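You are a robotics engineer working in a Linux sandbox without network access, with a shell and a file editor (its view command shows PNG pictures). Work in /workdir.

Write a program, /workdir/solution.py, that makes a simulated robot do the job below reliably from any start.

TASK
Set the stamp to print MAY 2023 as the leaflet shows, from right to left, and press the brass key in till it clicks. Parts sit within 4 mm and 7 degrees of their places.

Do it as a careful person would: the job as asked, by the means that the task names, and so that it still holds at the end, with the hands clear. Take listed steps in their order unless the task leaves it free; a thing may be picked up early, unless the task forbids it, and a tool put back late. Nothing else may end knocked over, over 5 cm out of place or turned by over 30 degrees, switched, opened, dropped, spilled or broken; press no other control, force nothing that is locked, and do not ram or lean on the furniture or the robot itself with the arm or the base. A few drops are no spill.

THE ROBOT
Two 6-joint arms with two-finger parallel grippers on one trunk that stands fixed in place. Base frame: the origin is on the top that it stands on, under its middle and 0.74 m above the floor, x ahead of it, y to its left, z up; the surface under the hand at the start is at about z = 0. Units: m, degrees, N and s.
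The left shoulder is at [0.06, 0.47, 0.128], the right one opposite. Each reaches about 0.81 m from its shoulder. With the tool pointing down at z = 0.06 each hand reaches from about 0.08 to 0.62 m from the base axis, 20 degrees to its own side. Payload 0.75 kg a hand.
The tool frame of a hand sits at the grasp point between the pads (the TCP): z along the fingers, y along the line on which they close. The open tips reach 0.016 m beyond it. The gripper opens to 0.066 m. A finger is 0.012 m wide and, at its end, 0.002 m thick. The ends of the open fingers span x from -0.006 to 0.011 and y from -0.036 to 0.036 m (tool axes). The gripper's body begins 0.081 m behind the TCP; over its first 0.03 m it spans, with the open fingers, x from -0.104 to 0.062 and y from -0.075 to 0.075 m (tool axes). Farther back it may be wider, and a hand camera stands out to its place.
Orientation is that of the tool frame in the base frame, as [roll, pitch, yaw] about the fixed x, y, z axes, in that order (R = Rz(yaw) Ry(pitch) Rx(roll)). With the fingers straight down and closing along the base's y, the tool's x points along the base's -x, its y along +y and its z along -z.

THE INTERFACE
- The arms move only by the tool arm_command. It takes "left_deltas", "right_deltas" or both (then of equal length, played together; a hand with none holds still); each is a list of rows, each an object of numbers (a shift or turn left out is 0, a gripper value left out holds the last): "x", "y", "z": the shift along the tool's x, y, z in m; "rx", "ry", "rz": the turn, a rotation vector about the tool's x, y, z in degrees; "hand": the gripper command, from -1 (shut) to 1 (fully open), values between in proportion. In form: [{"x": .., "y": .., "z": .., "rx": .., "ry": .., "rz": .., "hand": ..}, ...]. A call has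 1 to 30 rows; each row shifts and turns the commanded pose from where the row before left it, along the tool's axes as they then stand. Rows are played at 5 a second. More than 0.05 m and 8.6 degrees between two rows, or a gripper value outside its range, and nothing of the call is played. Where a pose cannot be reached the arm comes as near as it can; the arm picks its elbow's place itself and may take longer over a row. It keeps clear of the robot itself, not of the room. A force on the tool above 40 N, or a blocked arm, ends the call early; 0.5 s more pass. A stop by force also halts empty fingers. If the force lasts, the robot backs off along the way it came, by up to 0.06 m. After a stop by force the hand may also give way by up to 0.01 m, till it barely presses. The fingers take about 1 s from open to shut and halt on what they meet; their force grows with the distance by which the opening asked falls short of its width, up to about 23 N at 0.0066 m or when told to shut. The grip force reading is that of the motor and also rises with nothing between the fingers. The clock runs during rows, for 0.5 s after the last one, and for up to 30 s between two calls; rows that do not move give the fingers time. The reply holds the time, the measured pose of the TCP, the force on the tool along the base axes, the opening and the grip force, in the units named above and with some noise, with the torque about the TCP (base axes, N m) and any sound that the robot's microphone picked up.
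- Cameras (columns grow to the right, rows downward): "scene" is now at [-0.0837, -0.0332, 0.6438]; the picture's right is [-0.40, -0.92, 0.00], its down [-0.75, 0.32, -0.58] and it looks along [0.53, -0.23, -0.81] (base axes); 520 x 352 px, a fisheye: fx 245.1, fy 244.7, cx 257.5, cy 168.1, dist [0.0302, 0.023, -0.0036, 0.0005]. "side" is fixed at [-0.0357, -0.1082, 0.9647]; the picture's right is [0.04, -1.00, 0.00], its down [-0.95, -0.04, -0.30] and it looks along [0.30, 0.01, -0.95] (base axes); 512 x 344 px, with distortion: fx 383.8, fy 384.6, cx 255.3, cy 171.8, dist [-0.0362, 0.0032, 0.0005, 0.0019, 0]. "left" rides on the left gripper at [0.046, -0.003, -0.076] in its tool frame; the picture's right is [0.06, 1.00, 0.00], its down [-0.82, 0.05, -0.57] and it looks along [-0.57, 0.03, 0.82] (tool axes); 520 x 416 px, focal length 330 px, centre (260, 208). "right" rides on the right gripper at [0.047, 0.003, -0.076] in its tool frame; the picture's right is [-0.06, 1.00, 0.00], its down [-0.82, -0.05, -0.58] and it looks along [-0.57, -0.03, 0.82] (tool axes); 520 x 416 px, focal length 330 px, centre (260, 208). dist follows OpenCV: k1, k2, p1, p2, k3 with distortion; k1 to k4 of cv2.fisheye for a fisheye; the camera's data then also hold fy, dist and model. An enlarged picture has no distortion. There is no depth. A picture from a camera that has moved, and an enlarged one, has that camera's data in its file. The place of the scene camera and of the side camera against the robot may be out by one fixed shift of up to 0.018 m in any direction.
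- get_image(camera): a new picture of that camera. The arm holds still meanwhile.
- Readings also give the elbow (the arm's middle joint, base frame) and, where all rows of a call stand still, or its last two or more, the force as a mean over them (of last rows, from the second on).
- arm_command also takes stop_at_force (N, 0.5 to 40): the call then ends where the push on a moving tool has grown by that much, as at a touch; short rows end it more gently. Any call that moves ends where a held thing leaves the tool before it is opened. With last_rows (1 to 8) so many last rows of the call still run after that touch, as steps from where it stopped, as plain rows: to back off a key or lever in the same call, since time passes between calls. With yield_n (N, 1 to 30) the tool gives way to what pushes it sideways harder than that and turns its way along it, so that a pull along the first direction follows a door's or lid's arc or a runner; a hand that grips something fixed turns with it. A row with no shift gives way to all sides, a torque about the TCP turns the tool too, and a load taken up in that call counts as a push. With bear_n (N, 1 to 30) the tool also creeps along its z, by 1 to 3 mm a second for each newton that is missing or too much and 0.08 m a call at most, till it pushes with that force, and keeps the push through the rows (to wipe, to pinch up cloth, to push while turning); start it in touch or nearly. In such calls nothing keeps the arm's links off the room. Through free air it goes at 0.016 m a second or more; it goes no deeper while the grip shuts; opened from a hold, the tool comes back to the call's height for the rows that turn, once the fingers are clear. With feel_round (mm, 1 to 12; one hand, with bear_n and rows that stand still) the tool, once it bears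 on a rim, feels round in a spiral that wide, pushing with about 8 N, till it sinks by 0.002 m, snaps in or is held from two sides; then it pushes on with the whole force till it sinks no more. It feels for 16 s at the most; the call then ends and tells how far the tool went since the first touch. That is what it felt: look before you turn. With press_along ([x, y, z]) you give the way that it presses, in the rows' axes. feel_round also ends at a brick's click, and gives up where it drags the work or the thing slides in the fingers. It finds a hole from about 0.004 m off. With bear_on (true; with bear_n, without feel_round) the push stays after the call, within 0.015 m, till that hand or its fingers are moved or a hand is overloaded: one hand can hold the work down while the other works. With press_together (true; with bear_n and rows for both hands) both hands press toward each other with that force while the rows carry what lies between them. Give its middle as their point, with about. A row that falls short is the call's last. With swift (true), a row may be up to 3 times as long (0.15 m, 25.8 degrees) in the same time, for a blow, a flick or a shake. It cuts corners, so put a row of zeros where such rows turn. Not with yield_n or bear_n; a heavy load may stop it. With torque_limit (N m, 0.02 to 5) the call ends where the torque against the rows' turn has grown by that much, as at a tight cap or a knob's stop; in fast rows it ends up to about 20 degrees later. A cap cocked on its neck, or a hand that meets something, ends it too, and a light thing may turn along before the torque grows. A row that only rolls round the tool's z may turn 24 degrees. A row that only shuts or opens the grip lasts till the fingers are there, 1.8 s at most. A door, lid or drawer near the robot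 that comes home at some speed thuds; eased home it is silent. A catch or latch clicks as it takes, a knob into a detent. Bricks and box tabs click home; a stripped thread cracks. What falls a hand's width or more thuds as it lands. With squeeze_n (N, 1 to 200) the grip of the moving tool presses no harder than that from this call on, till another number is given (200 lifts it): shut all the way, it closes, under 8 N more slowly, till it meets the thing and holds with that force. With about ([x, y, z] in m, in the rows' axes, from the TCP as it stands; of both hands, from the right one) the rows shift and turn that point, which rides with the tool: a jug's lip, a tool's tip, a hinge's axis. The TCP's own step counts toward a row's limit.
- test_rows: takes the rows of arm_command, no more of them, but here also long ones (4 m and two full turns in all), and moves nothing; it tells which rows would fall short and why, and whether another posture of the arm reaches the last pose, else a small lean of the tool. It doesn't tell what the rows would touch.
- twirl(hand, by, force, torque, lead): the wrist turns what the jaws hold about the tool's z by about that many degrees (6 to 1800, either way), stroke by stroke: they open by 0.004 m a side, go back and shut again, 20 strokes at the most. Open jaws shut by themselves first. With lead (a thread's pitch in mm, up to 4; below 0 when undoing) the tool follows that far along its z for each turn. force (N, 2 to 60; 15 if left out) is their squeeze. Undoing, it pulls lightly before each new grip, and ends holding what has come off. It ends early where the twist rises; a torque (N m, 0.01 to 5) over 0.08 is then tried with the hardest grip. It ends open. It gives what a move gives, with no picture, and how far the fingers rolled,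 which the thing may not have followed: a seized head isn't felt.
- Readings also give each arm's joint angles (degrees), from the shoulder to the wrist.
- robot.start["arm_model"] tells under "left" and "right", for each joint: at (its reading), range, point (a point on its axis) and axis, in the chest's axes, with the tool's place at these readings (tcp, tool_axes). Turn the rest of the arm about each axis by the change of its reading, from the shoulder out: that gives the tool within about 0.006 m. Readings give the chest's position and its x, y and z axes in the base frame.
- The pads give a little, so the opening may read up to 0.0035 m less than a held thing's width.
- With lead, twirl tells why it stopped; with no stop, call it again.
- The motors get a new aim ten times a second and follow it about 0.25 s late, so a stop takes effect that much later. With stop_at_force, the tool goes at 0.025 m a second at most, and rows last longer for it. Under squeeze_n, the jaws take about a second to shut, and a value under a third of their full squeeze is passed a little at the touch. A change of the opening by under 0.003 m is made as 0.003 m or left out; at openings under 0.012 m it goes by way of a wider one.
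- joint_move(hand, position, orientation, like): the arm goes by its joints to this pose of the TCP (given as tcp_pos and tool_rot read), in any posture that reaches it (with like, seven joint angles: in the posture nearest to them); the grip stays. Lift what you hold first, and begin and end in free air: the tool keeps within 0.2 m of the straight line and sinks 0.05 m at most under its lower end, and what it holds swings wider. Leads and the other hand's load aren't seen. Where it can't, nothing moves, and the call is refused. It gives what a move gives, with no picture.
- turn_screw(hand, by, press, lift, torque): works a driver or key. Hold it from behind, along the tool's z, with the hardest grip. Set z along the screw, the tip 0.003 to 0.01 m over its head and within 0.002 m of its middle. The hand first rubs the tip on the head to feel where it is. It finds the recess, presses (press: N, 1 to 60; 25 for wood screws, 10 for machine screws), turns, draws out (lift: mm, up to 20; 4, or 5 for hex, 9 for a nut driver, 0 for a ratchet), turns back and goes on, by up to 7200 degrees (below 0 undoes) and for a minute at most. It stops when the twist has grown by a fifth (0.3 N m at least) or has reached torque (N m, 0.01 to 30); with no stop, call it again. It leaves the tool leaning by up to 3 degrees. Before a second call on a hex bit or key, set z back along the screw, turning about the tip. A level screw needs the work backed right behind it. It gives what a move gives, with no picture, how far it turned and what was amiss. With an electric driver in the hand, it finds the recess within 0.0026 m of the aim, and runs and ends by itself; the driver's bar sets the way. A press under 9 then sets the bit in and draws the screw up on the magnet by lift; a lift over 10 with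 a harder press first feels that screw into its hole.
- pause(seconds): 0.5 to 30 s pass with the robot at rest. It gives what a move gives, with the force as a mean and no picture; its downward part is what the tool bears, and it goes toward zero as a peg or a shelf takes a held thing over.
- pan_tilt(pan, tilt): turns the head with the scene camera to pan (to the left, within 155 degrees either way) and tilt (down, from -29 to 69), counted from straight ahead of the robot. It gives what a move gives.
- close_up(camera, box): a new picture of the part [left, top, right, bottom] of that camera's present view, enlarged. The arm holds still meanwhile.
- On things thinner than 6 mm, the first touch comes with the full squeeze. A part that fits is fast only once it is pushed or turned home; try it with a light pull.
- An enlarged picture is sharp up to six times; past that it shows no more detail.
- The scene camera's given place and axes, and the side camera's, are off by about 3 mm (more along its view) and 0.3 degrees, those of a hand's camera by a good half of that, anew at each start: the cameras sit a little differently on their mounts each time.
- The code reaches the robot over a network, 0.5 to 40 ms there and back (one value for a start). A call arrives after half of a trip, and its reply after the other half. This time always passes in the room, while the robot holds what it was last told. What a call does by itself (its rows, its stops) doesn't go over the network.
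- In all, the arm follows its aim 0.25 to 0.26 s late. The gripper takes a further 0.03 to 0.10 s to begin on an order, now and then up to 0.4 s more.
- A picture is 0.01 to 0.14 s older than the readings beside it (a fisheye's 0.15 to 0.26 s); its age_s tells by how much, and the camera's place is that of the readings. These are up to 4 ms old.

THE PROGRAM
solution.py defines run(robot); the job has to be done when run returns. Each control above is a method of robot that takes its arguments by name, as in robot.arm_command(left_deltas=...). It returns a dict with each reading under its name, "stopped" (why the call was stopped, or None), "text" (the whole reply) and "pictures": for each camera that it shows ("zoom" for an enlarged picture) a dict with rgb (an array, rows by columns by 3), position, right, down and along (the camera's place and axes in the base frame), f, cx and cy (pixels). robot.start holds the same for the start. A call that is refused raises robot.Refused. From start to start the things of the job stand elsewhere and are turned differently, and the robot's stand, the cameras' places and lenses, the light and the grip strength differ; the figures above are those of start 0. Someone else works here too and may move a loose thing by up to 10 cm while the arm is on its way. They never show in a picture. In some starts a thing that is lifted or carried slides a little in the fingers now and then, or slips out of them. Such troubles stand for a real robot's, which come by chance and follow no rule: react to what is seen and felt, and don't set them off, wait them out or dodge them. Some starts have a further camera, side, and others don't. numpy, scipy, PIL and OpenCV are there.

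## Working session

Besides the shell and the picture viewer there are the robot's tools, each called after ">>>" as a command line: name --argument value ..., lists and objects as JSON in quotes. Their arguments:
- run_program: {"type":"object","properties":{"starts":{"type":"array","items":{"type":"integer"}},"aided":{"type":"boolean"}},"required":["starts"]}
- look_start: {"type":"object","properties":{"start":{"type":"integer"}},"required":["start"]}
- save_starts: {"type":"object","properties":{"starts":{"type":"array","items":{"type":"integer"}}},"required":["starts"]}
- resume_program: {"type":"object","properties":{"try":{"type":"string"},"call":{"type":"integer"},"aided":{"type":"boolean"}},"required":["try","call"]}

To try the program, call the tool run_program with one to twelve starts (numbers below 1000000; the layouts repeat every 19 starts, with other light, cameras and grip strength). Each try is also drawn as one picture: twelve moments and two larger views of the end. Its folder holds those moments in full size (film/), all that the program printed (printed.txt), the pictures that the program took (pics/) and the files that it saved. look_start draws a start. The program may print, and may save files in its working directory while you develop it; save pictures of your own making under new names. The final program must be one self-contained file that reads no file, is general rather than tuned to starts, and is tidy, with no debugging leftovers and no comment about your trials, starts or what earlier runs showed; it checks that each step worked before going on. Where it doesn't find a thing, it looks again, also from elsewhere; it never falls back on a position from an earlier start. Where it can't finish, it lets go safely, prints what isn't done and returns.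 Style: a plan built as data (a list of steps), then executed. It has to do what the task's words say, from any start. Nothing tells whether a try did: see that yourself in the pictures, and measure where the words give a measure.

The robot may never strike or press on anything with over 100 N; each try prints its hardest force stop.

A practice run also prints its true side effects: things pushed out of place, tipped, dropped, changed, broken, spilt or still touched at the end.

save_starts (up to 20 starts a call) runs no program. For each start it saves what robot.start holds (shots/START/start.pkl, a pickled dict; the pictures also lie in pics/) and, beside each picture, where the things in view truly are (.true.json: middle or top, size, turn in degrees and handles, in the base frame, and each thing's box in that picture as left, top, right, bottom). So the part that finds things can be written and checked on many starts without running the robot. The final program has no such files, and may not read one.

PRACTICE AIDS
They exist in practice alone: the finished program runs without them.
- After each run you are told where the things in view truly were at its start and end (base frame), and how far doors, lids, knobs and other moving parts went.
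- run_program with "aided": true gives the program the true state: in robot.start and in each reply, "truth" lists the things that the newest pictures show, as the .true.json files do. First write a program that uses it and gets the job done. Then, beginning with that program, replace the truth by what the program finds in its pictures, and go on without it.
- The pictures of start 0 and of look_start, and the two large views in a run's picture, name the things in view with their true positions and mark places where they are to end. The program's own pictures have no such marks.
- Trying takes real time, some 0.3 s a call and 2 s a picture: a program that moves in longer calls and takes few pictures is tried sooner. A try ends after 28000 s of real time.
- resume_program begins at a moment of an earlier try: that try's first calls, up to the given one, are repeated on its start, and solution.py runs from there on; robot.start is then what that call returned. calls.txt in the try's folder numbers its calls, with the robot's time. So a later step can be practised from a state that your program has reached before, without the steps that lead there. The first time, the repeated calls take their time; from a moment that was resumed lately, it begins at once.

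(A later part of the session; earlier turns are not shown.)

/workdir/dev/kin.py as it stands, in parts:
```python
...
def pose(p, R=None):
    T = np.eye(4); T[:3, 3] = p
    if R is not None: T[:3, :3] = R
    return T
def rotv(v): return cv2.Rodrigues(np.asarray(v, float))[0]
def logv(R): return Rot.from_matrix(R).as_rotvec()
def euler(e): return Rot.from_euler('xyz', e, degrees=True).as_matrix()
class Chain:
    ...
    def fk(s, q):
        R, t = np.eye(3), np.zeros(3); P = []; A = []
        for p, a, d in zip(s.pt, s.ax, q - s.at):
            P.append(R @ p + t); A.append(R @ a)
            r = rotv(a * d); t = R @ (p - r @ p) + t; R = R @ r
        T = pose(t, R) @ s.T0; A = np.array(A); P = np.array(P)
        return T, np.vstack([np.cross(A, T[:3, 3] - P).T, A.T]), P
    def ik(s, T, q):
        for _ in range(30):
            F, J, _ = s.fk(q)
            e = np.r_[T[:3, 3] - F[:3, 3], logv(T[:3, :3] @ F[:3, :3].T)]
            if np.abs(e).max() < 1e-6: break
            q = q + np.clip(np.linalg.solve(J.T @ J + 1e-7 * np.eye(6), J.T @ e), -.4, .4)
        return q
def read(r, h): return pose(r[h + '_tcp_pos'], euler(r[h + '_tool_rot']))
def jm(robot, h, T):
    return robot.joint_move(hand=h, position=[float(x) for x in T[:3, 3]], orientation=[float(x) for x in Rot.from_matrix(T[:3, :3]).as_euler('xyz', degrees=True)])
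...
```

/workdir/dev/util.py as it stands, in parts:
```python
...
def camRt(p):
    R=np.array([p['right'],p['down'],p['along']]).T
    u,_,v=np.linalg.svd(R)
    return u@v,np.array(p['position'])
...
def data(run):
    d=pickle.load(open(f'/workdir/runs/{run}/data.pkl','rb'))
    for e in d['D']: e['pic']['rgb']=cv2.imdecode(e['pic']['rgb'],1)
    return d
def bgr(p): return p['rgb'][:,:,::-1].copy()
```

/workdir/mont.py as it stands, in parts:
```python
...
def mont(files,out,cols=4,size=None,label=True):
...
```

View /workdir/start0/pics/000_scene.png

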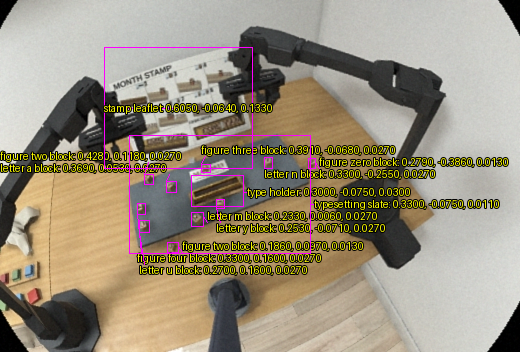

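```bash
cd /workdir/dev && cat > v1.py <<'E'
from util import *
d=data('010_start14')
L=[bgr(e['pic']) for e in d['D'] if e['tag'] in('tile',)]
print([l.shape for l in L])
mont(L,'/workdir/pics/a.png',4)
L=[bgr(e['pic']) for e in d['D'] if e['tag'] in('part','part_zoom')]
print([l.shape for l in L],[e['thing']['name'] for e in d['D'] if e['tag']=='part'])
mont(L[:12],'/workdir/pics/b.png',4)
print(d['truth'][0]); print(d['start'].keys()); print(d['start']['arm_model'])
E
python3 v1.py; cat ../mont.py edge0.py
```

```text
[(520, 520, 3), (520, 520, 3), (520, 520, 3), (520, 520, 3), (520, 520, 3), (520, 520, 3), (520, 520, 3), (520, 520, 3)]
[(416, 520, 3), (416, 520, 3), (416, 520, 3), (416, 520, 3), (416, 520, 3), (416, 520, 3), (416, 520, 3), (416, 520, 3), (416, 520, 3), (416, 520, 3), (416, 520, 3), (416, 520, 3), (416, 520, 3), (416, 520, 3)] ['locking key', 'figure two block', 'letter a block', 'figure zero block', 'letter m block', 'blank spacer', 'figure three block']
{'name': 'letter m block', 'centre': [0.301, -0.086, 0.027], 'size': [0.021, 0.02, 0.026], 'yaw': 62.0, 'tilt': 0, 'foot_top_z': [0.014, 0.04]}
dict_keys(['stopped', 'text', 't', 'left_tcp_pos', 'left_tool_rot', 'left_contact_force', 'left_moment', 'left_opening', 'left_grasp_force', 'left_joint angles', 'left_elbow', 'right_tcp_pos', 'right_tool_rot', 'right_contact_force', 'right_moment', 'right_opening', 'right_grasp_force', 'right_joint angles', 'right_elbow', 'chest position', 'chest axes', 'head pan, tilt', 'truth', 'arm_model'])
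{'left': {'at': [-0.07, -4.03, 0.0, 99.13, 0.0, 85.4, -0.19], 'range': [[-175.0, 175.0], [-104.0, 70.0], [0.0, 0.0], [2.0, 178.0], [-175.0, 175.0], [-105.0, 126.0], [-175.0, 175.0]], 'point': [[0.06, 0.47, -0.048], [0.06, 0.47, 0.0], [0.06, 0.47, 0.0], [0.0983, 0.47, 0.3035], [0.2975, 0.4703, 0.2857], [0.3971, 0.4704, 0.2768], [0.3962, 0.4704, 0.1721]], 'axis': [[0.0, 0.0, -1.0], [-0.0012, 1.0, 0.0], [0.0, 0.0, 0.0], [-0.0012, 1.0, 0.0], [-0.996, -0.0012, 0.0889], [-0.0012, 1.0, -0.0001], [0.0088, 0.0001, 1.0]], 'slides': [False, False, False, False, False, False, False], 'tcp': [0.3954, 0.4704, 0.0771], 'tool_axes': [[-1.0, 0.0014, 0.008], [0.0014, 1.0, -0.0001], [-0.008, -0.0001, -1.0]]}, 'right': {'at': [21.29, -15.13, 0.0, 86.4, -0.07, 109.33, 21.19], 'range': [[-175.0, 175.0], [-104.0, 70.0], [0.0, 0.0], [2.0, 178.0], [-175.0, 175.0], [-105.0, 126.0], [-175.0, 175.0]], 'point': [[0.06, -0.47, -0.048], [0.06, -0.47, 0.0], [0.06, -0.47, 0.0], [0.0406, -0.4776, 0.3052], [0.2171, -0.4088, 0.3694], [0.3053, -0.3744, 0.4015], [0.3043, -0.3749, 0.2968]], 'axis': [[0.0, 0.0, 1.0], [-0.3631, 0.9318, 0.0], [0.0, 0.0, 0.0], [-0.3631, 0.9318, 0.0], [0.8824, 0.3438, 0.3212], [-0.3627, 0.9319, -0.0011], [-0.0093, -0.0048, -0.9999]], 'slides': [False, False, False, False, False, False, False], 'tcp': [0.3035, -0.3754, 0.2018], 'tool_axes': [[-1.0, -0.0005, 0.0085], [-0.0006, 1.0, -0.0048], [-0.0085, -0.0048, -1.0]]}}
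import sys,cv2,glob,numpy as np,os
def mont(files,out,cols=4,size=None,label=True):
    ims=[cv2.imread(f) if isinstance(f,str) else f for f in files]
    if size: ims=[cv2.resize(i,(size,int(i.shape[0]*size/i.shape[1])),interpolation=cv2.INTER_AREA) for i in ims]
    H=max(i.shape[0] for i in ims);W=max(i.shape[1] for i in ims)
    rows=(len(ims)+cols-1)//cols
    M=np.zeros((rows*H,cols*W,3),np.uint8)
    for k,(i,f) in enumerate(zip(ims,files)):
        i=i.copy()
        if label and isinstance(f,str): cv2.putText(i,os.path.basename(f)[:-4],(3,16),0,0.55,(0,0,255),2)
        M[k//cols*H:k//cols*H+i.shape[0],k%cols*W:k%cols*W+i.shape[1]]=i
    cv2.imwrite(out,M)
if __name__=='__main__':
    cols=int(sys.argv[1]);size=int(sys.argv[2])
    mont(sys.argv[3:],'/workdir/pics/a.png',cols,size or None)
from util import *
from scipy.optimize import least_squares
from scipy.ndimage import map_coordinates
def feats(p,s=0.8):
    L=np.log(cv2.GaussianBlur(p['rgb'].astype(np.float32),(0,0),s)+8)
    return dict(c=L[...,0]-L[...,2],l=cv2.GaussianBlur(p['rgb'].astype(np.float32),(0,0),s).mean(2)/128)
def search(F,uv,n,rng,pol):
    s=np.arange(-rng-1,rng+1.01,0.5)
    P=uv[:,None]+s[None,:,None]*n[:,None]
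    v=map_coordinates(F,[P[...,1],P[...,0]],order=1,mode='nearest')
    g=(v[:,2:]-v[:,:-2]); g=g*pol if pol else np.abs(g); s=s[1:-1]
    k=g[:,1:-1].argmax(1)+1;i=np.arange(len(k))
    a,b,c=g[i,k-1],g[i,k],g[i,k+1]
    d=s[k]+0.25*(a-c)/np.minimum(a-2*b+c,-1e-6)
    return d,np.where((b>=a)&(b>=c),b,0)
def move(R,t,x): return Rot.from_rotvec(x[:3]).as_matrix()@R,t+x[3:6]
def rectify(p,R,t,z,c,hx,hy,res):
    X,Y=np.meshgrid(np.arange(hx,-hx-1e-9,-res),np.arange(hy,-hy-1e-9,-res),indexing='ij')
    uv=proj(p,R,t,np.stack([X+c[0],Y+c[1],X*0+z],-1)).astype(np.float32)
    return cv2.remap(p['rgb'],uv[...,0],uv[...,1],cv2.INTER_CUBIC)
def slate_fit(tiles,S):
    R,t=camRt(tiles[0]);Fs=[feats(p) for p in tiles]
    for rng in (40,12,4,3):
        obs=[]
        for p,F in zip(tiles,Fs):
            for k,(a,b) in enumerate(rect(.11,.27,.014,S)):
                a=a.copy();b=b.copy()
                if k==3: a[2]=b[2]=0
                X=a+np.linspace(.02,.98,60)[:,None]*(b-a);uv=proj(p,R,t,X);d=proj(p,R,t,X+(b-a)*1e-3)-uv
                n=np.stack([-d[:,1],d[:,0]],1);n/=np.linalg.norm(n,axis=1)[:,None]
                m=(uv.min(1)>3)&(uv.max(1)<516)
                if m.sum()<2: continue
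                dd,g=search(F['c'],uv[m],n[m],rng,1)
                ok=g>0.05
                obs.append((p,X[m][ok],(uv[m]+dd[:,None]*n[m])[ok],n[m][ok]))
        f=lambda x: np.concatenate([((proj(p,*move(R,t,x),X)-u)*n).sum(1) for p,X,u,n in obs])
        r=least_squares(f,np.zeros(6),loss='cauchy',f_scale=max(0.5,rng/8),x_scale=0.001);R,t=move(R,t,r.x)
    return R,t,np.median(np.abs(r.fun)),len(r.fun)
def slate_of(d): return np.array([t for t in d['truth'] if 'four' in t['name']][0]['centre'])[:2]-[0,0.235]
if __name__=='__main__':
    ims=[]
    for run in ('010_start14','010_start17','010_start2'):
        d=data(run);S=slate_of(d);tiles=[e['pic'] for e in d['D'] if e['tag']=='tile']
        R,t,m,n=slate_fit(tiles,S);R0,t0=camRt(tiles[0])
        print(run,(t-t0).round(4),Rot.from_matrix(R@R0.T).as_rotvec(degrees=True).round(2),m,n,[round(p['f']) for p in tiles])
        if run=='010_start14':
          for z in (0.014,0.022,0.045):
            a=[rectify(p,R,t,z,S-[0.03 if z>0.015 else -0.05,0],0.035,0.09,0.0001) for p in (tiles[1],tiles[2])]
            im=np.hstack([a[0][:,:900],a[1][:,900:]])[:,:,::-1].copy()
            for k in range(0,1801,100): cv2.line(im,(k,345),(k,355),(0,255,0),1)
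            for k in range(50,701,100): cv2.line(im,(895,k),(905,k),(0,255,0),1)
            ims.append(im[50:650])
    mont(ims,'/workdir/pics/a.png',1,900)
```

View /workdir/pics/a.png

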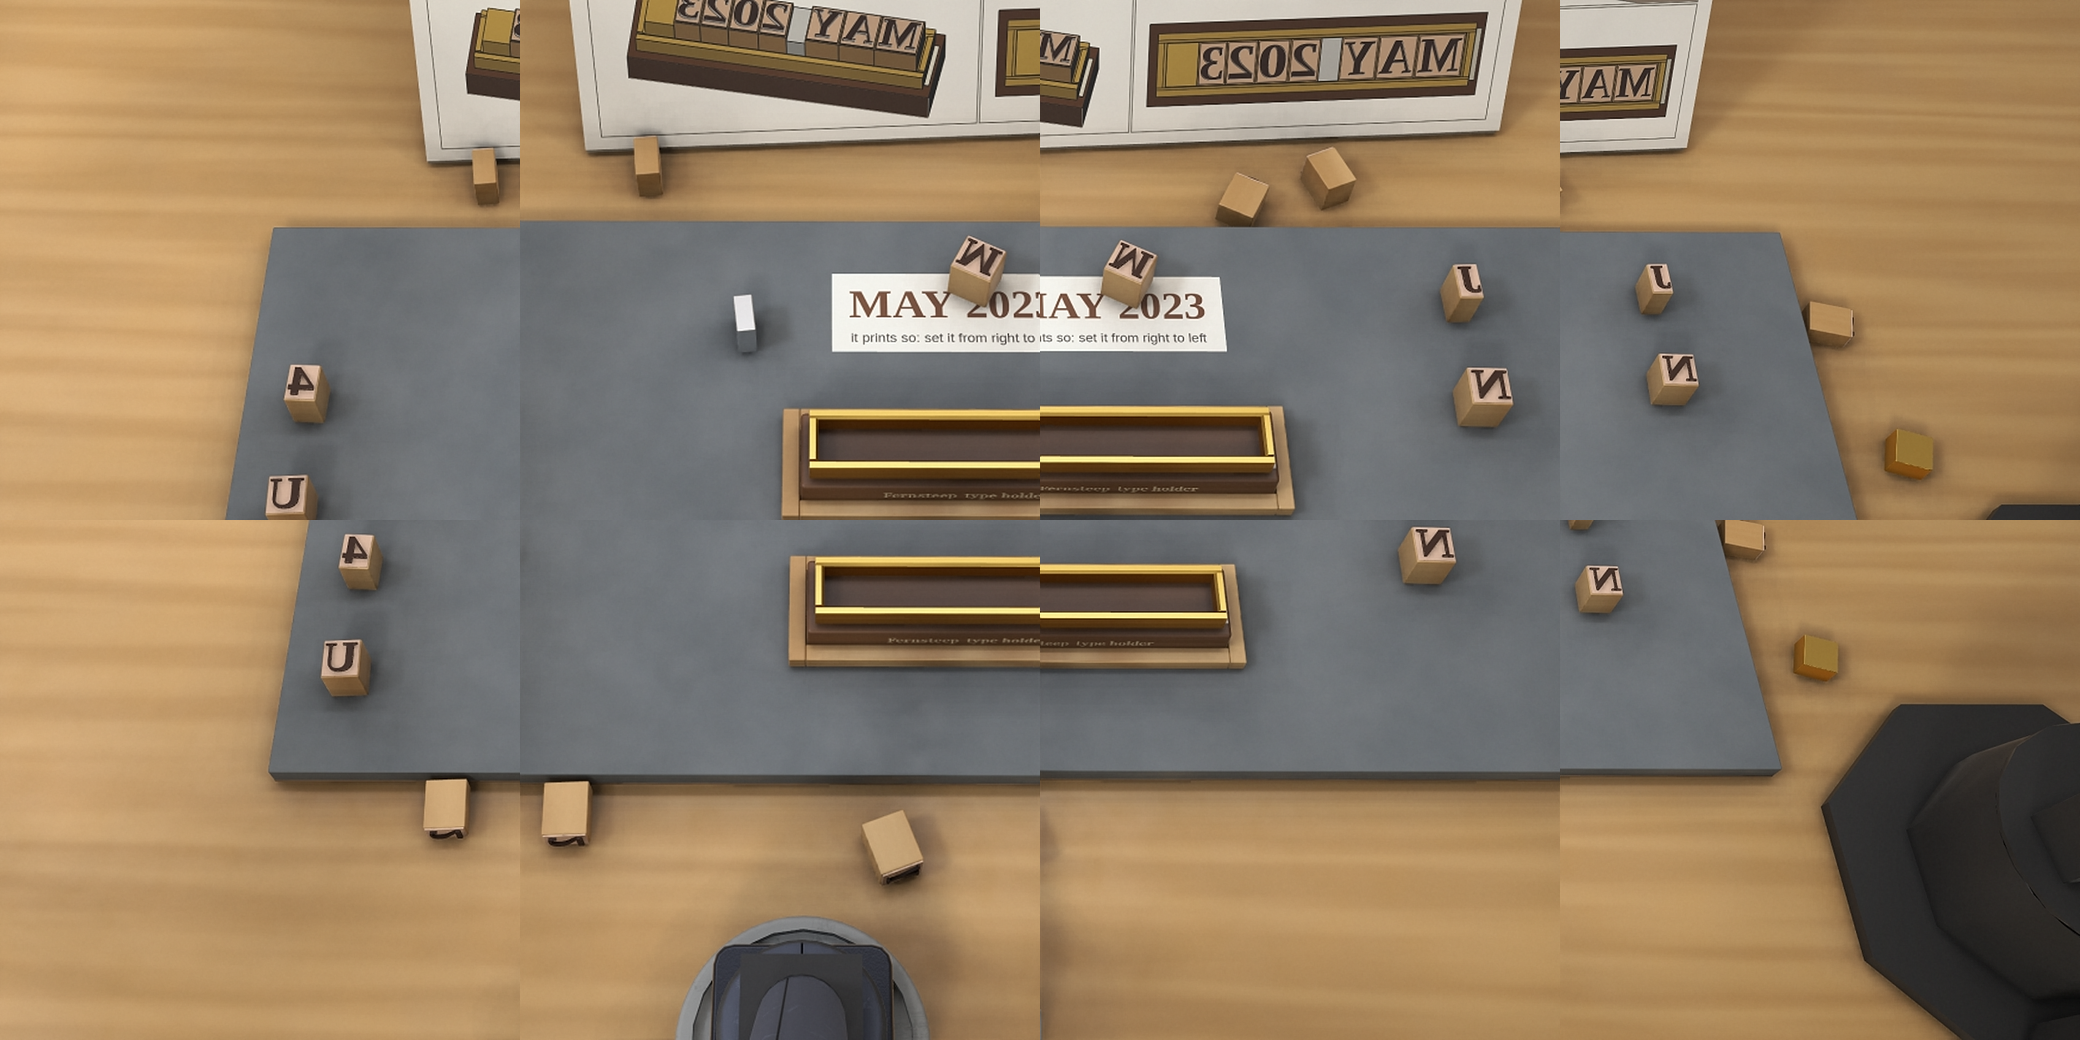

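View /workdir/pics/b.png

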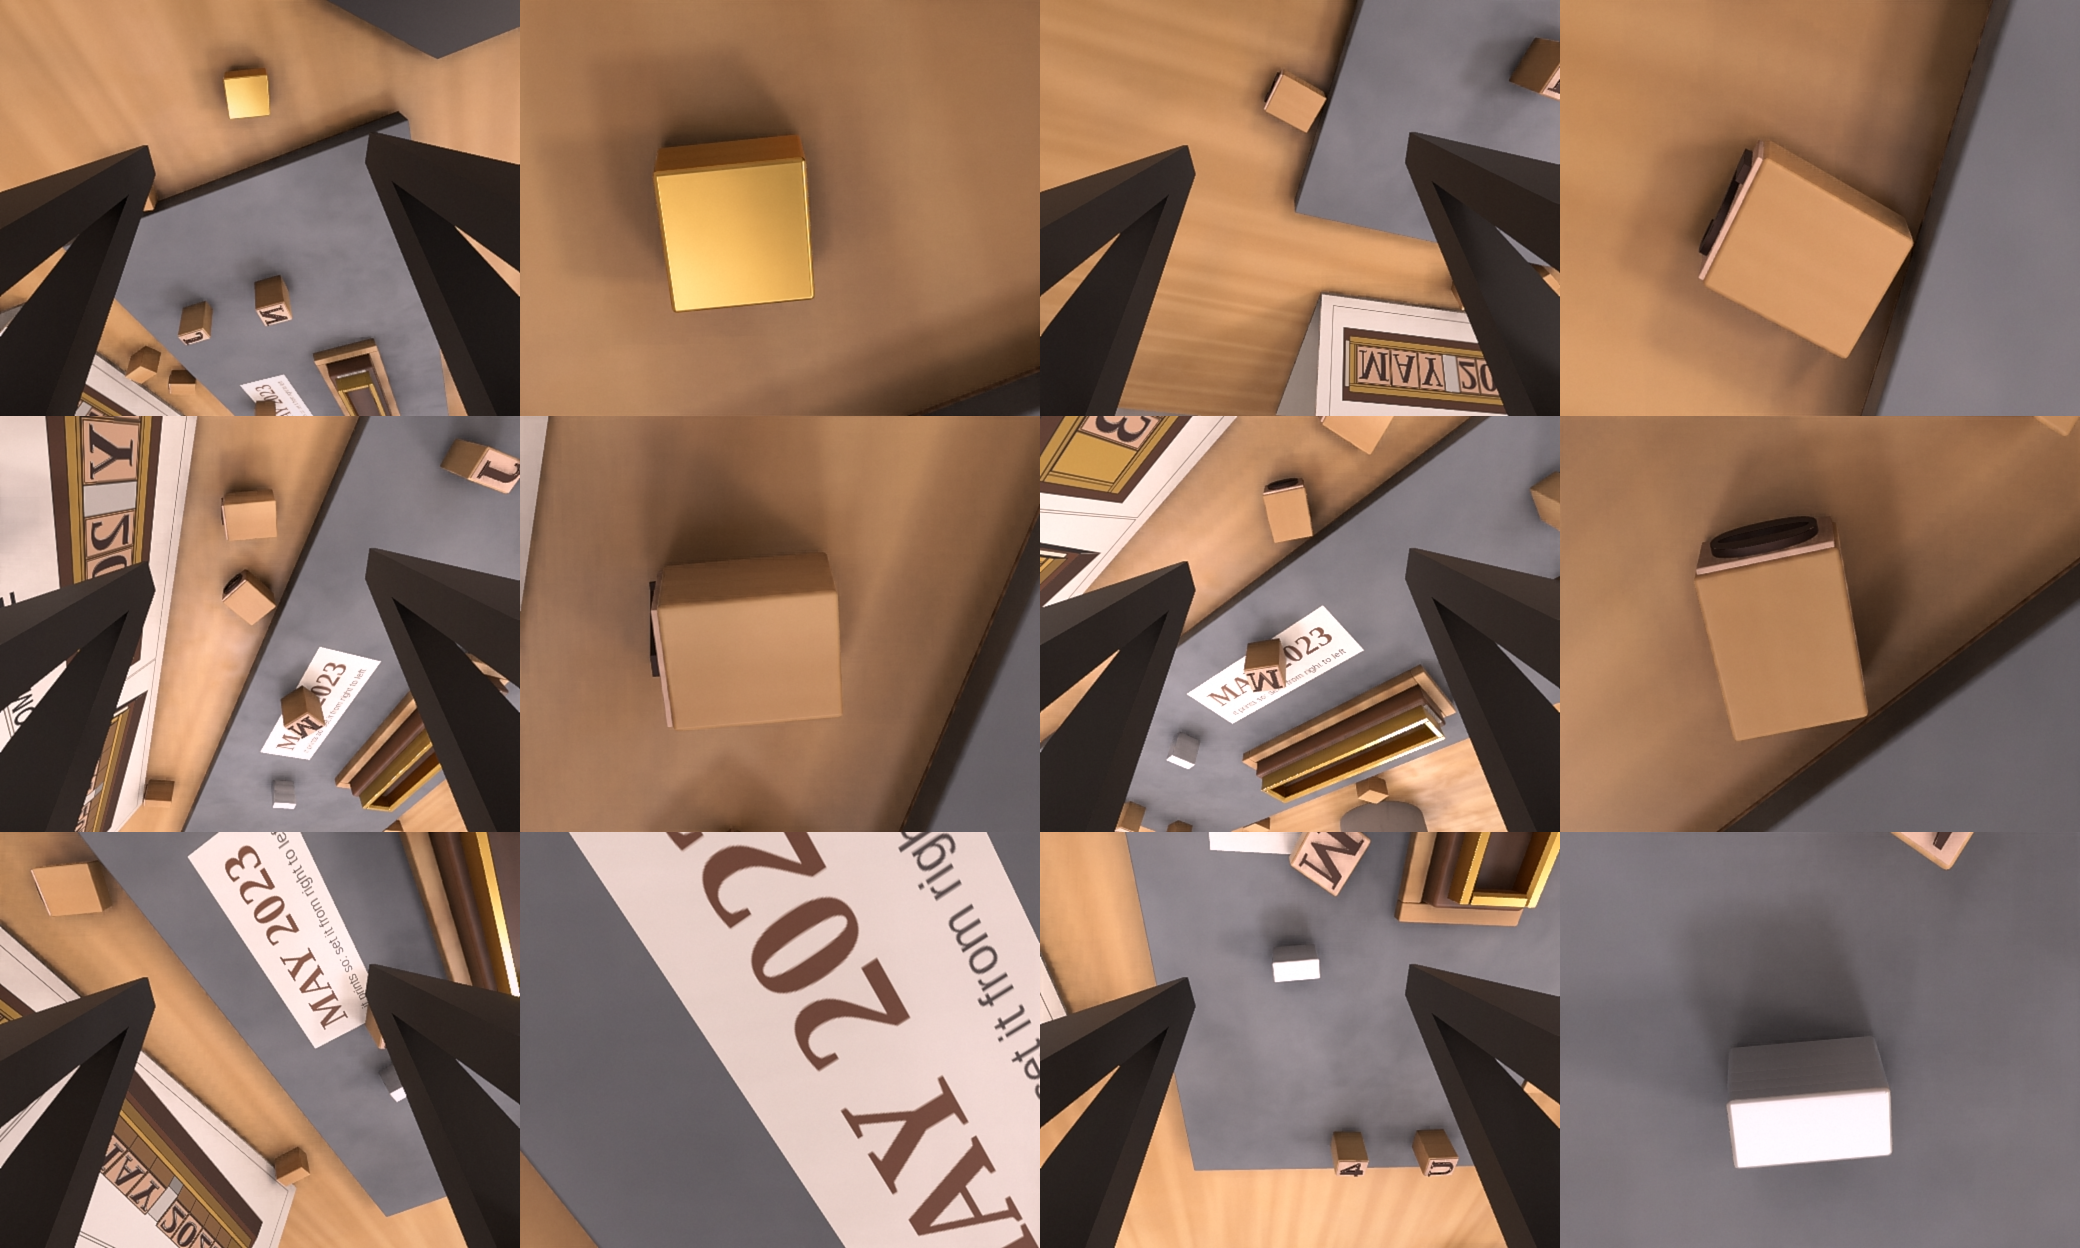

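```bash
cd /workdir/dev && cat > e4.py <<'E'
def fish(pic,p):
    d=np.array(p)-pic['position']
    x=np.array([d@pic['right'],d@pic['down'],d@pic['along']])
    if 'model' not in pic: return x[:2]/x[2]*pic['f']+[pic['cx'],pic['cy']]
    th=np.arctan2(np.hypot(*x[:2]),x[2]);k=pic['dist'];td=th*(1+k[0]*th**2+k[1]*th**4+k[2]*th**6+k[3]*th**8)
    return np.array([pic['cx'],pic['cy']])+pic['f']*td*x[:2]/np.hypot(*x[:2])
def run(robot):
    D=[];last={}
    rng=np.random.default_rng(1)
    def keep(tag,r,**k):
        D.append(dict(tag=tag,pic=list(r['pictures'].values())[0],read={a:b for a,b in last.items() if a not in('pictures','text','truth')},r={a:b for a,b in r.items() if a not in('pictures','text','truth')},**k))
    def go(h,p,yaw,R=None):
        r=jm(robot,h,pose(p,euler([180,0,yaw]) if R is None else R)); last.update(r); return r
    for h,s in (('left',1),('right',-1)):
        go(h,[0.28,0.44*s,0.27],180)
    robot.pan_tilt(pan=0,tilt=60)
    r=robot.get_image(camera='scene'); keep('scene',r); sc=r['pictures']['scene']
    T=r['truth'] if isinstance(r['truth'],list) else r['truth']['things']
    S=np.array([t for t in T if 'four' in t['name']][0]['centre'])-[0,0.235,0]; H=S-[0.03,0,0]
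    for dx in (0.095,-0.095):
        for dy in (0.27,0.09,-0.09,-0.27):
            u,v=fish(sc,[S[0]+dx,S[1]+dy,0.014]); w=42
            keep('tile',robot.close_up(camera='scene',box=[int(u-w),int(v-w),int(u+w),int(v+w)]))
    def shot(h,tag,**k):
        last.update(robot.pause(seconds=0.6))
        r=robot.get_image(camera=h); keep(tag,r,hand=h,**k)
    for h,s,n in (('right',-1,44),('left',1,14)):
        C=Chain(robot.start,h)
        k=0
        while k<n:
            if k==0: p=H+[0,0.06*s,0.13];yaw=90*s;tl=np.zeros(3)
            else:
                p=np.array([rng.uniform(0.2,S[0]+0.03),s*rng.uniform(-0.05,0.3),rng.uniform(0.13,0.19)])
                yaw=rng.uniform(-180,180); tl=np.r_[rng.normal(size=2)*0.3,0]
                if np.linalg.norm(tl)>0.7: continue
            R=rotv(tl)@euler([180,0,yaw]);Tt=pose(p,R)
            cam=p+R@[0.047,0,-0.076];al=R@[-.57,0,.82]
            v=(H-cam)/np.linalg.norm(H-cam)
            loc=R.T@v
            if v@al<0.88 or abs(loc[1])>0.25 or v[2]>-0.55: continue
            if (p+R@[-0.104,0,-0.09])[0]>S[0]+0.13: continue
            q=np.radians(last[h+'_joint angles'])[C.k]; q[5]=0;q[3]=0;q[4]=1.5
            q=C.ik(Tt,q)
            if np.linalg.norm(C.fk(q)[0]-Tt)>1e-3 or abs(q[3])>1.5 or q[4]<0.3: continue
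            q[5]=(q[5]+np.pi)%(2*np.pi)-np.pi
            if abs(q[5])>2.9 or abs(q[0])>1.3: continue
            try:
                last.update(robot.joint_move(hand=h,position=[float(x) for x in p],orientation=[float(x) for x in Rot.from_matrix(R).as_euler('xyz',degrees=True)],like=[float(x) for x in np.insert(np.degrees(q),2,0)]))
            except robot.Refused as e: print(e); k+=1; continue
            shot(h,'holder');k+=1
        if h=='right':
            for e in ([180,0,180],[180,0,-90]):
                R=rotv([0,-0.85,0])@euler(e); p=np.array([0.3,-0.2,0.3])
                try: go(h,p,0,R)
                except robot.Refused as e: print(e); continue
                p=np.array(last['right_tcp_pos']);R=read(last,'right')[:3,:3]
                for w,back in ((42,0.02),(100,0.08)):
                    u,v=fish(sc,p-back*R[:,2])
                    keep('hand',robot.close_up(camera='scene',box=[int(u-w),int(max(0,v-w)),int(u+w),int(v+w)]))
        go(h,[0.28,0.44*s,0.27],180)
    for d in D: d['pic']['rgb']=cv2.imencode('.png',d['pic']['rgb'])[1]
    pickle.dump(dict(D=D,truth=T,start={k:v for k,v in robot.start.items() if k!='pictures'}),open('data.pkl','wb'))
E
cat kin.py e4.py > ../solution.py; rm ba.pkl; df -h /workdir | tail -1
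```

```text
/dev/vda        252G  1.6G   80G   2% /
```

>>> run_program --starts '[0,7,9]' --aided true

```text
start 0: the program ran to its end; ended at 192 s after 194 calls; force stops 0; side effects: none; picture: runs/013_start0/film.png
truly, at the start (base frame, m): letter m block middle [0.233, 0.006, 0.027], turned -63.0 degrees; letter a block middle [0.369, 0.053, 0.027], turned 33.0 degrees; letter y block middle [0.253, -0.071, 0.027], turned 169.0 degrees; blank spacer middle [0.456, -0.035, 0.005], turned -33.0 degrees; figure two block middle [0.428, 0.118, 0.027], turned -134.0 degrees; figure zero block middle [0.279, -0.386, 0.013], turned -94.0 degrees; figure two block middle [0.186, 0.097, 0.013], turned 53.0 degrees; figure three block middle [0.391, -0.068, 0.027], turned 161.0 degrees; locking key middle [0.451, -0.21, 0.007], turned -179.0 degrees; figure four block middle [0.33, 0.16, 0.027], turned -92.0 degrees; letter n block middle [0.33, -0.255, 0.027], turned -91.0 degrees; letter j block middle [0.39, -0.255, 0.027], turned -89.0 degrees; letter u block middle [0.27, 0.16, 0.027], turned -88.0 degrees; type holder middle [0.3, -0.075, 0.03], turned -90.0 degrees; typesetting slate middle [0.33, -0.075, 0.011], turned -90.0 degrees; stamp leaflet middle [0.605, -0.064, 0.133], turned -89.0 degrees
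truly, at the end (base frame, m): letter m block middle [0.233, 0.006, 0.027], turned -63.0 degrees; letter a block middle [0.369, 0.053, 0.027], turned 33.0 degrees; letter y block middle [0.253, -0.071, 0.027], turned 169.0 degrees; blank spacer middle [0.456, -0.035, 0.005], turned -33.0 degrees; figure two block middle [0.428, 0.118, 0.027], turned -134.0 degrees; figure zero block middle [0.279, -0.386, 0.013], turned -94.0 degrees; figure two block middle [0.186, 0.097, 0.013], turned 53.0 degrees; figure three block middle [0.391, -0.068, 0.027], turned 161.0 degrees; locking key middle [0.451, -0.21, 0.007], turned -179.0 degrees; letter n block middle [0.33, -0.255, 0.027], turned -91.0 degrees; red ink pad lid middle [0.175, 0.597, 0.008], turned -73.0 degrees; letter j block middle [0.39, -0.255, 0.027], turned -89.0 degrees; ink pad block middle [0.26, 0.672, 0.013], turned -90.0 degrees; blue ink pad lid middle [0.175, 0.672, 0.008], turned -88.0 degrees; letter u block middle [0.27, 0.16, 0.027], turned -88.0 degrees; figure four block middle [0.33, 0.16, 0.027], turned -92.0 degrees

start 7: the program ran to its end; ended at 195 s after 194 calls; force stops 0; side effects: none; picture: runs/013_start7/film.png
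truly, at the start (base frame, m): letter m block middle [0.411, 0.152, 0.027], turned 123.0 degrees; letter a block middle [0.385, -0.103, 0.027], turned -82.0 degrees; letter y block middle [0.338, -0.16, 0.027], turned -10.0 degrees; blank spacer middle [0.297, 0.11, 0.025], turned -134.0 degrees; figure two block middle [0.18, -0.069, 0.007], turned -95.0 degrees; figure zero block middle [0.466, -0.115, 0.01], turned -61.0 degrees; figure two block middle [0.365, 0.159, 0.027], turned 159.0 degrees; figure three block middle [0.437, 0.107, 0.027], turned -28.0 degrees; locking key middle [0.185, -0.155, 0.007], turned 89.0 degrees; letter n block middle [0.33, -0.205, 0.027], turned -91.0 degrees; letter j block middle [0.39, -0.205, 0.027], turned -89.0 degrees; figure four block middle [0.33, 0.21, 0.027], turned -92.0 degrees; letter u block middle [0.27, 0.21, 0.027], turned -88.0 degrees; type holder middle [0.3, -0.025, 0.03], turned -90.0 degrees; typesetting slate middle [0.33, -0.025, 0.011], turned -90.0 degrees; stamp leaflet middle [0.597, 0.012, 0.133], turned -93.0 degrees
truly, at the end (base frame, m): letter m block middle [0.411, 0.152, 0.027], turned 123.0 degrees; letter a block middle [0.385, -0.103, 0.027], turned -82.0 degrees; letter y block middle [0.338, -0.16, 0.027], turned -10.0 degrees; blank spacer middle [0.297, 0.11, 0.025], turned -134.0 degrees; figure two block middle [0.18, -0.069, 0.007], turned -95.0 degrees; figure zero block middle [0.466, -0.115, 0.01], turned -61.0 degrees; figure two block middle [0.365, 0.159, 0.027], turned 159.0 degrees; figure three block middle [0.437, 0.107, 0.027], turned -28.0 degrees; locking key middle [0.185, -0.155, 0.007], turned 89.0 degrees; letter u block middle [0.27, 0.21, 0.027], turned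 -88.0 degrees; figure four block middle [0.33, 0.21, 0.027], turned -92.0 degrees; letter n block middle [0.33, -0.205, 0.027], turned -91.0 degrees; red ink pad lid middle [0.175, 0.647, 0.008], turned -73.0 degrees; letter j block middle [0.39, -0.205, 0.027], turned -89.0 degrees; ink pad block middle [0.26, 0.722, 0.013], turned -90.0 degrees; blue ink pad lid middle [0.175, 0.722, 0.008], turned -88.0 degrees

start 9: the program ran to its end; ended at 198 s after 194 calls; force stops 0; side effects: none; picture: runs/013_start9/film.png
truly, at the start (base frame, m): letter m block middle [0.146, 0.235, 0.011], turned -22.0 degrees; letter a block middle [0.381, 0.159, 0.027], turned -179.0 degrees; letter y block middle [0.144, -0.111, 0.013], turned -123.0 degrees; blank spacer middle [0.363, -0.036, 0.025], turned 127.0 degrees; figure two block middle [0.273, -0.245, 0.027], turned -167.0 degrees; figure zero block middle [0.348, -0.122, 0.027], turned 144.0 degrees; figure two block middle [0.383, 0.042, 0.027], turned 114.0 degrees; figure three block middle [0.204, 0.01, 0.027], turned -76.0 degrees; locking key middle [0.183, -0.089, 0.021], turned 157.0 degrees; figure four block middle [0.28, 0.21, 0.027], turned -92.0 degrees; type holder middle [0.25, -0.025, 0.03], turned -90.0 degrees; typesetting slate middle [0.28, -0.025, 0.011], turned -90.0 degrees; letter u block middle [0.22, 0.21, 0.027], turned -88.0 degrees; stamp leaflet middle [0.538, -0.048, 0.133], turned -98.0 degrees; letter n block middle [0.28, -0.205, 0.027], turned -91.0 degrees; letter j block middle [0.34, -0.205, 0.027], turned -89.0 degrees
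truly, at the end (base frame, m): letter m block middle [0.146, 0.235, 0.011], turned -22.0 degrees; letter a block middle [0.381, 0.159, 0.027], turned -179.0 degrees; letter y block middle [0.144, -0.111, 0.013], turned -123.0 degrees; blank spacer middle [0.363, -0.036, 0.025], turned 127.0 degrees; figure two block middle [0.273, -0.245, 0.027], turned -167.0 degrees; figure zero block middle [0.348, -0.122, 0.027], turned 144.0 degrees; figure two block middle [0.383, 0.042, 0.027], turned 114.0 degrees; figure three block middle [0.204, 0.01, 0.027], turned -76.0 degrees; locking key middle [0.183, -0.089, 0.021], turned 157.0 degrees; figure four block middle [0.28, 0.21, 0.027], turned -92.0 degrees; letter n block middle [0.28, -0.205, 0.027], turned -91.0 degrees; letter u block middle [0.22, 0.21, 0.027], turned -88.0 degrees; letter j block middle [0.34, -0.205, 0.027], turned -89.0 degrees; red ink pad lid middle [0.125, 0.647, 0.008], turned -73.0 degrees; ink pad block middle [0.21, 0.722, 0.013], turned -90.0 degrees; cloth middle [0.386, 0.725, 0.019], its own corners [[0.466, 0.715, 0.001], [0.422, 0.634, 0.003], [0.278, 0.659, 0.022], [0.411, 0.782, 0.003]], 23% lying open
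```

```bash
cd /workdir/dev && cat > v2.py <<'E'
from util import *
d=data('013_start0')
L=[bgr(e['pic']) for e in d['D'] if e['tag'] in('hand',)]
L=[np.clip(255*(l/255.)**0.55,0,255).astype(np.uint8) for l in L]
mont(L,'/workdir/pics/a.png',4)
from kin import *
for run in ('013_start0','013_start7'):
  d=data(run)
  for h in ('right','left'):
    C=Chain(d['start'],h);E=[];Ex=[]
    for e in d['D']:
        if e['tag']=='holder' and e['hand']==h:
            T=C.fk(np.radians(e['read'][h+'_joint angles'])[C.k])[0];F=read(e['read'],h)
            E.append(np.r_[(T[:3,3]-F[:3,3])*1000,np.degrees(logv(T[:3,:3]@F[:3,:3].T))])
            R,t=camRt(e['pic']);X=np.linalg.inv(F)@pose(t,R);Ex.append(np.r_[X[:3,3]*1000,np.degrees(logv(X[:3,:3]))])
    print(run,h,np.mean(E,0).round(2),np.std(E,0).round(2),np.mean(Ex,0).round(2),np.std(Ex,0).round(2),e['pic']['f'])
print(d['D'][-1]['r'], {k:v for k,v in d['D'][-1]['pic'].items() if k!='rgb'})
E
python3 v2.py
```

```text
013_start0 right [-0.01 -0.02  0.08  0.01 -0.01 -0.01] [0.21 0.24 0.25 0.05 0.05 0.05] [ 46.38   2.97 -76.25 -26.85 -28.52  90.21] [0.31 0.27 0.16 0.04 0.05 0.03] 330.1
013_start0 left [-0.11 -0.02  0.07 -0.01  0.01  0.  ] [0.26 0.21 0.26 0.06 0.06 0.04] [ 46.86  -2.79 -76.88 -28.11 -26.47  83.63] [0.4  0.27 0.17 0.04 0.06 0.03] 330.1
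013_start7 right [-0.02  0.08  0.01 -0.    0.   -0.01] [0.21 0.19 0.26 0.05 0.04 0.04] [ 46.4    2.61 -76.3  -26.86 -28.55  90.19] [0.36 0.3  0.18 0.04 0.05 0.04] 330.1
013_start7 left [-0.01  0.08  0.06 -0.02 -0.    0.03] [0.32 0.2  0.23 0.05 0.04 0.05] [ 46.18  -2.56 -76.9  -28.1  -26.41  83.61] [0.29 0.53 0.21 0.05 0.04 0.03] 330.1
{'stopped': None, 'taken': ''} {'position': array([0.2381, 0.1493, 0.2514]), 'right': array([0.9437, 0.2049, 0.2597]), 'down': array([ 0.0735, -0.8954,  0.4392]), 'along': array([ 0.3225, -0.3954, -0.86  ]), 'f': 330.1, 'cx': 260.0, 'cy': 208.0, 'age_s': 0.046}
```

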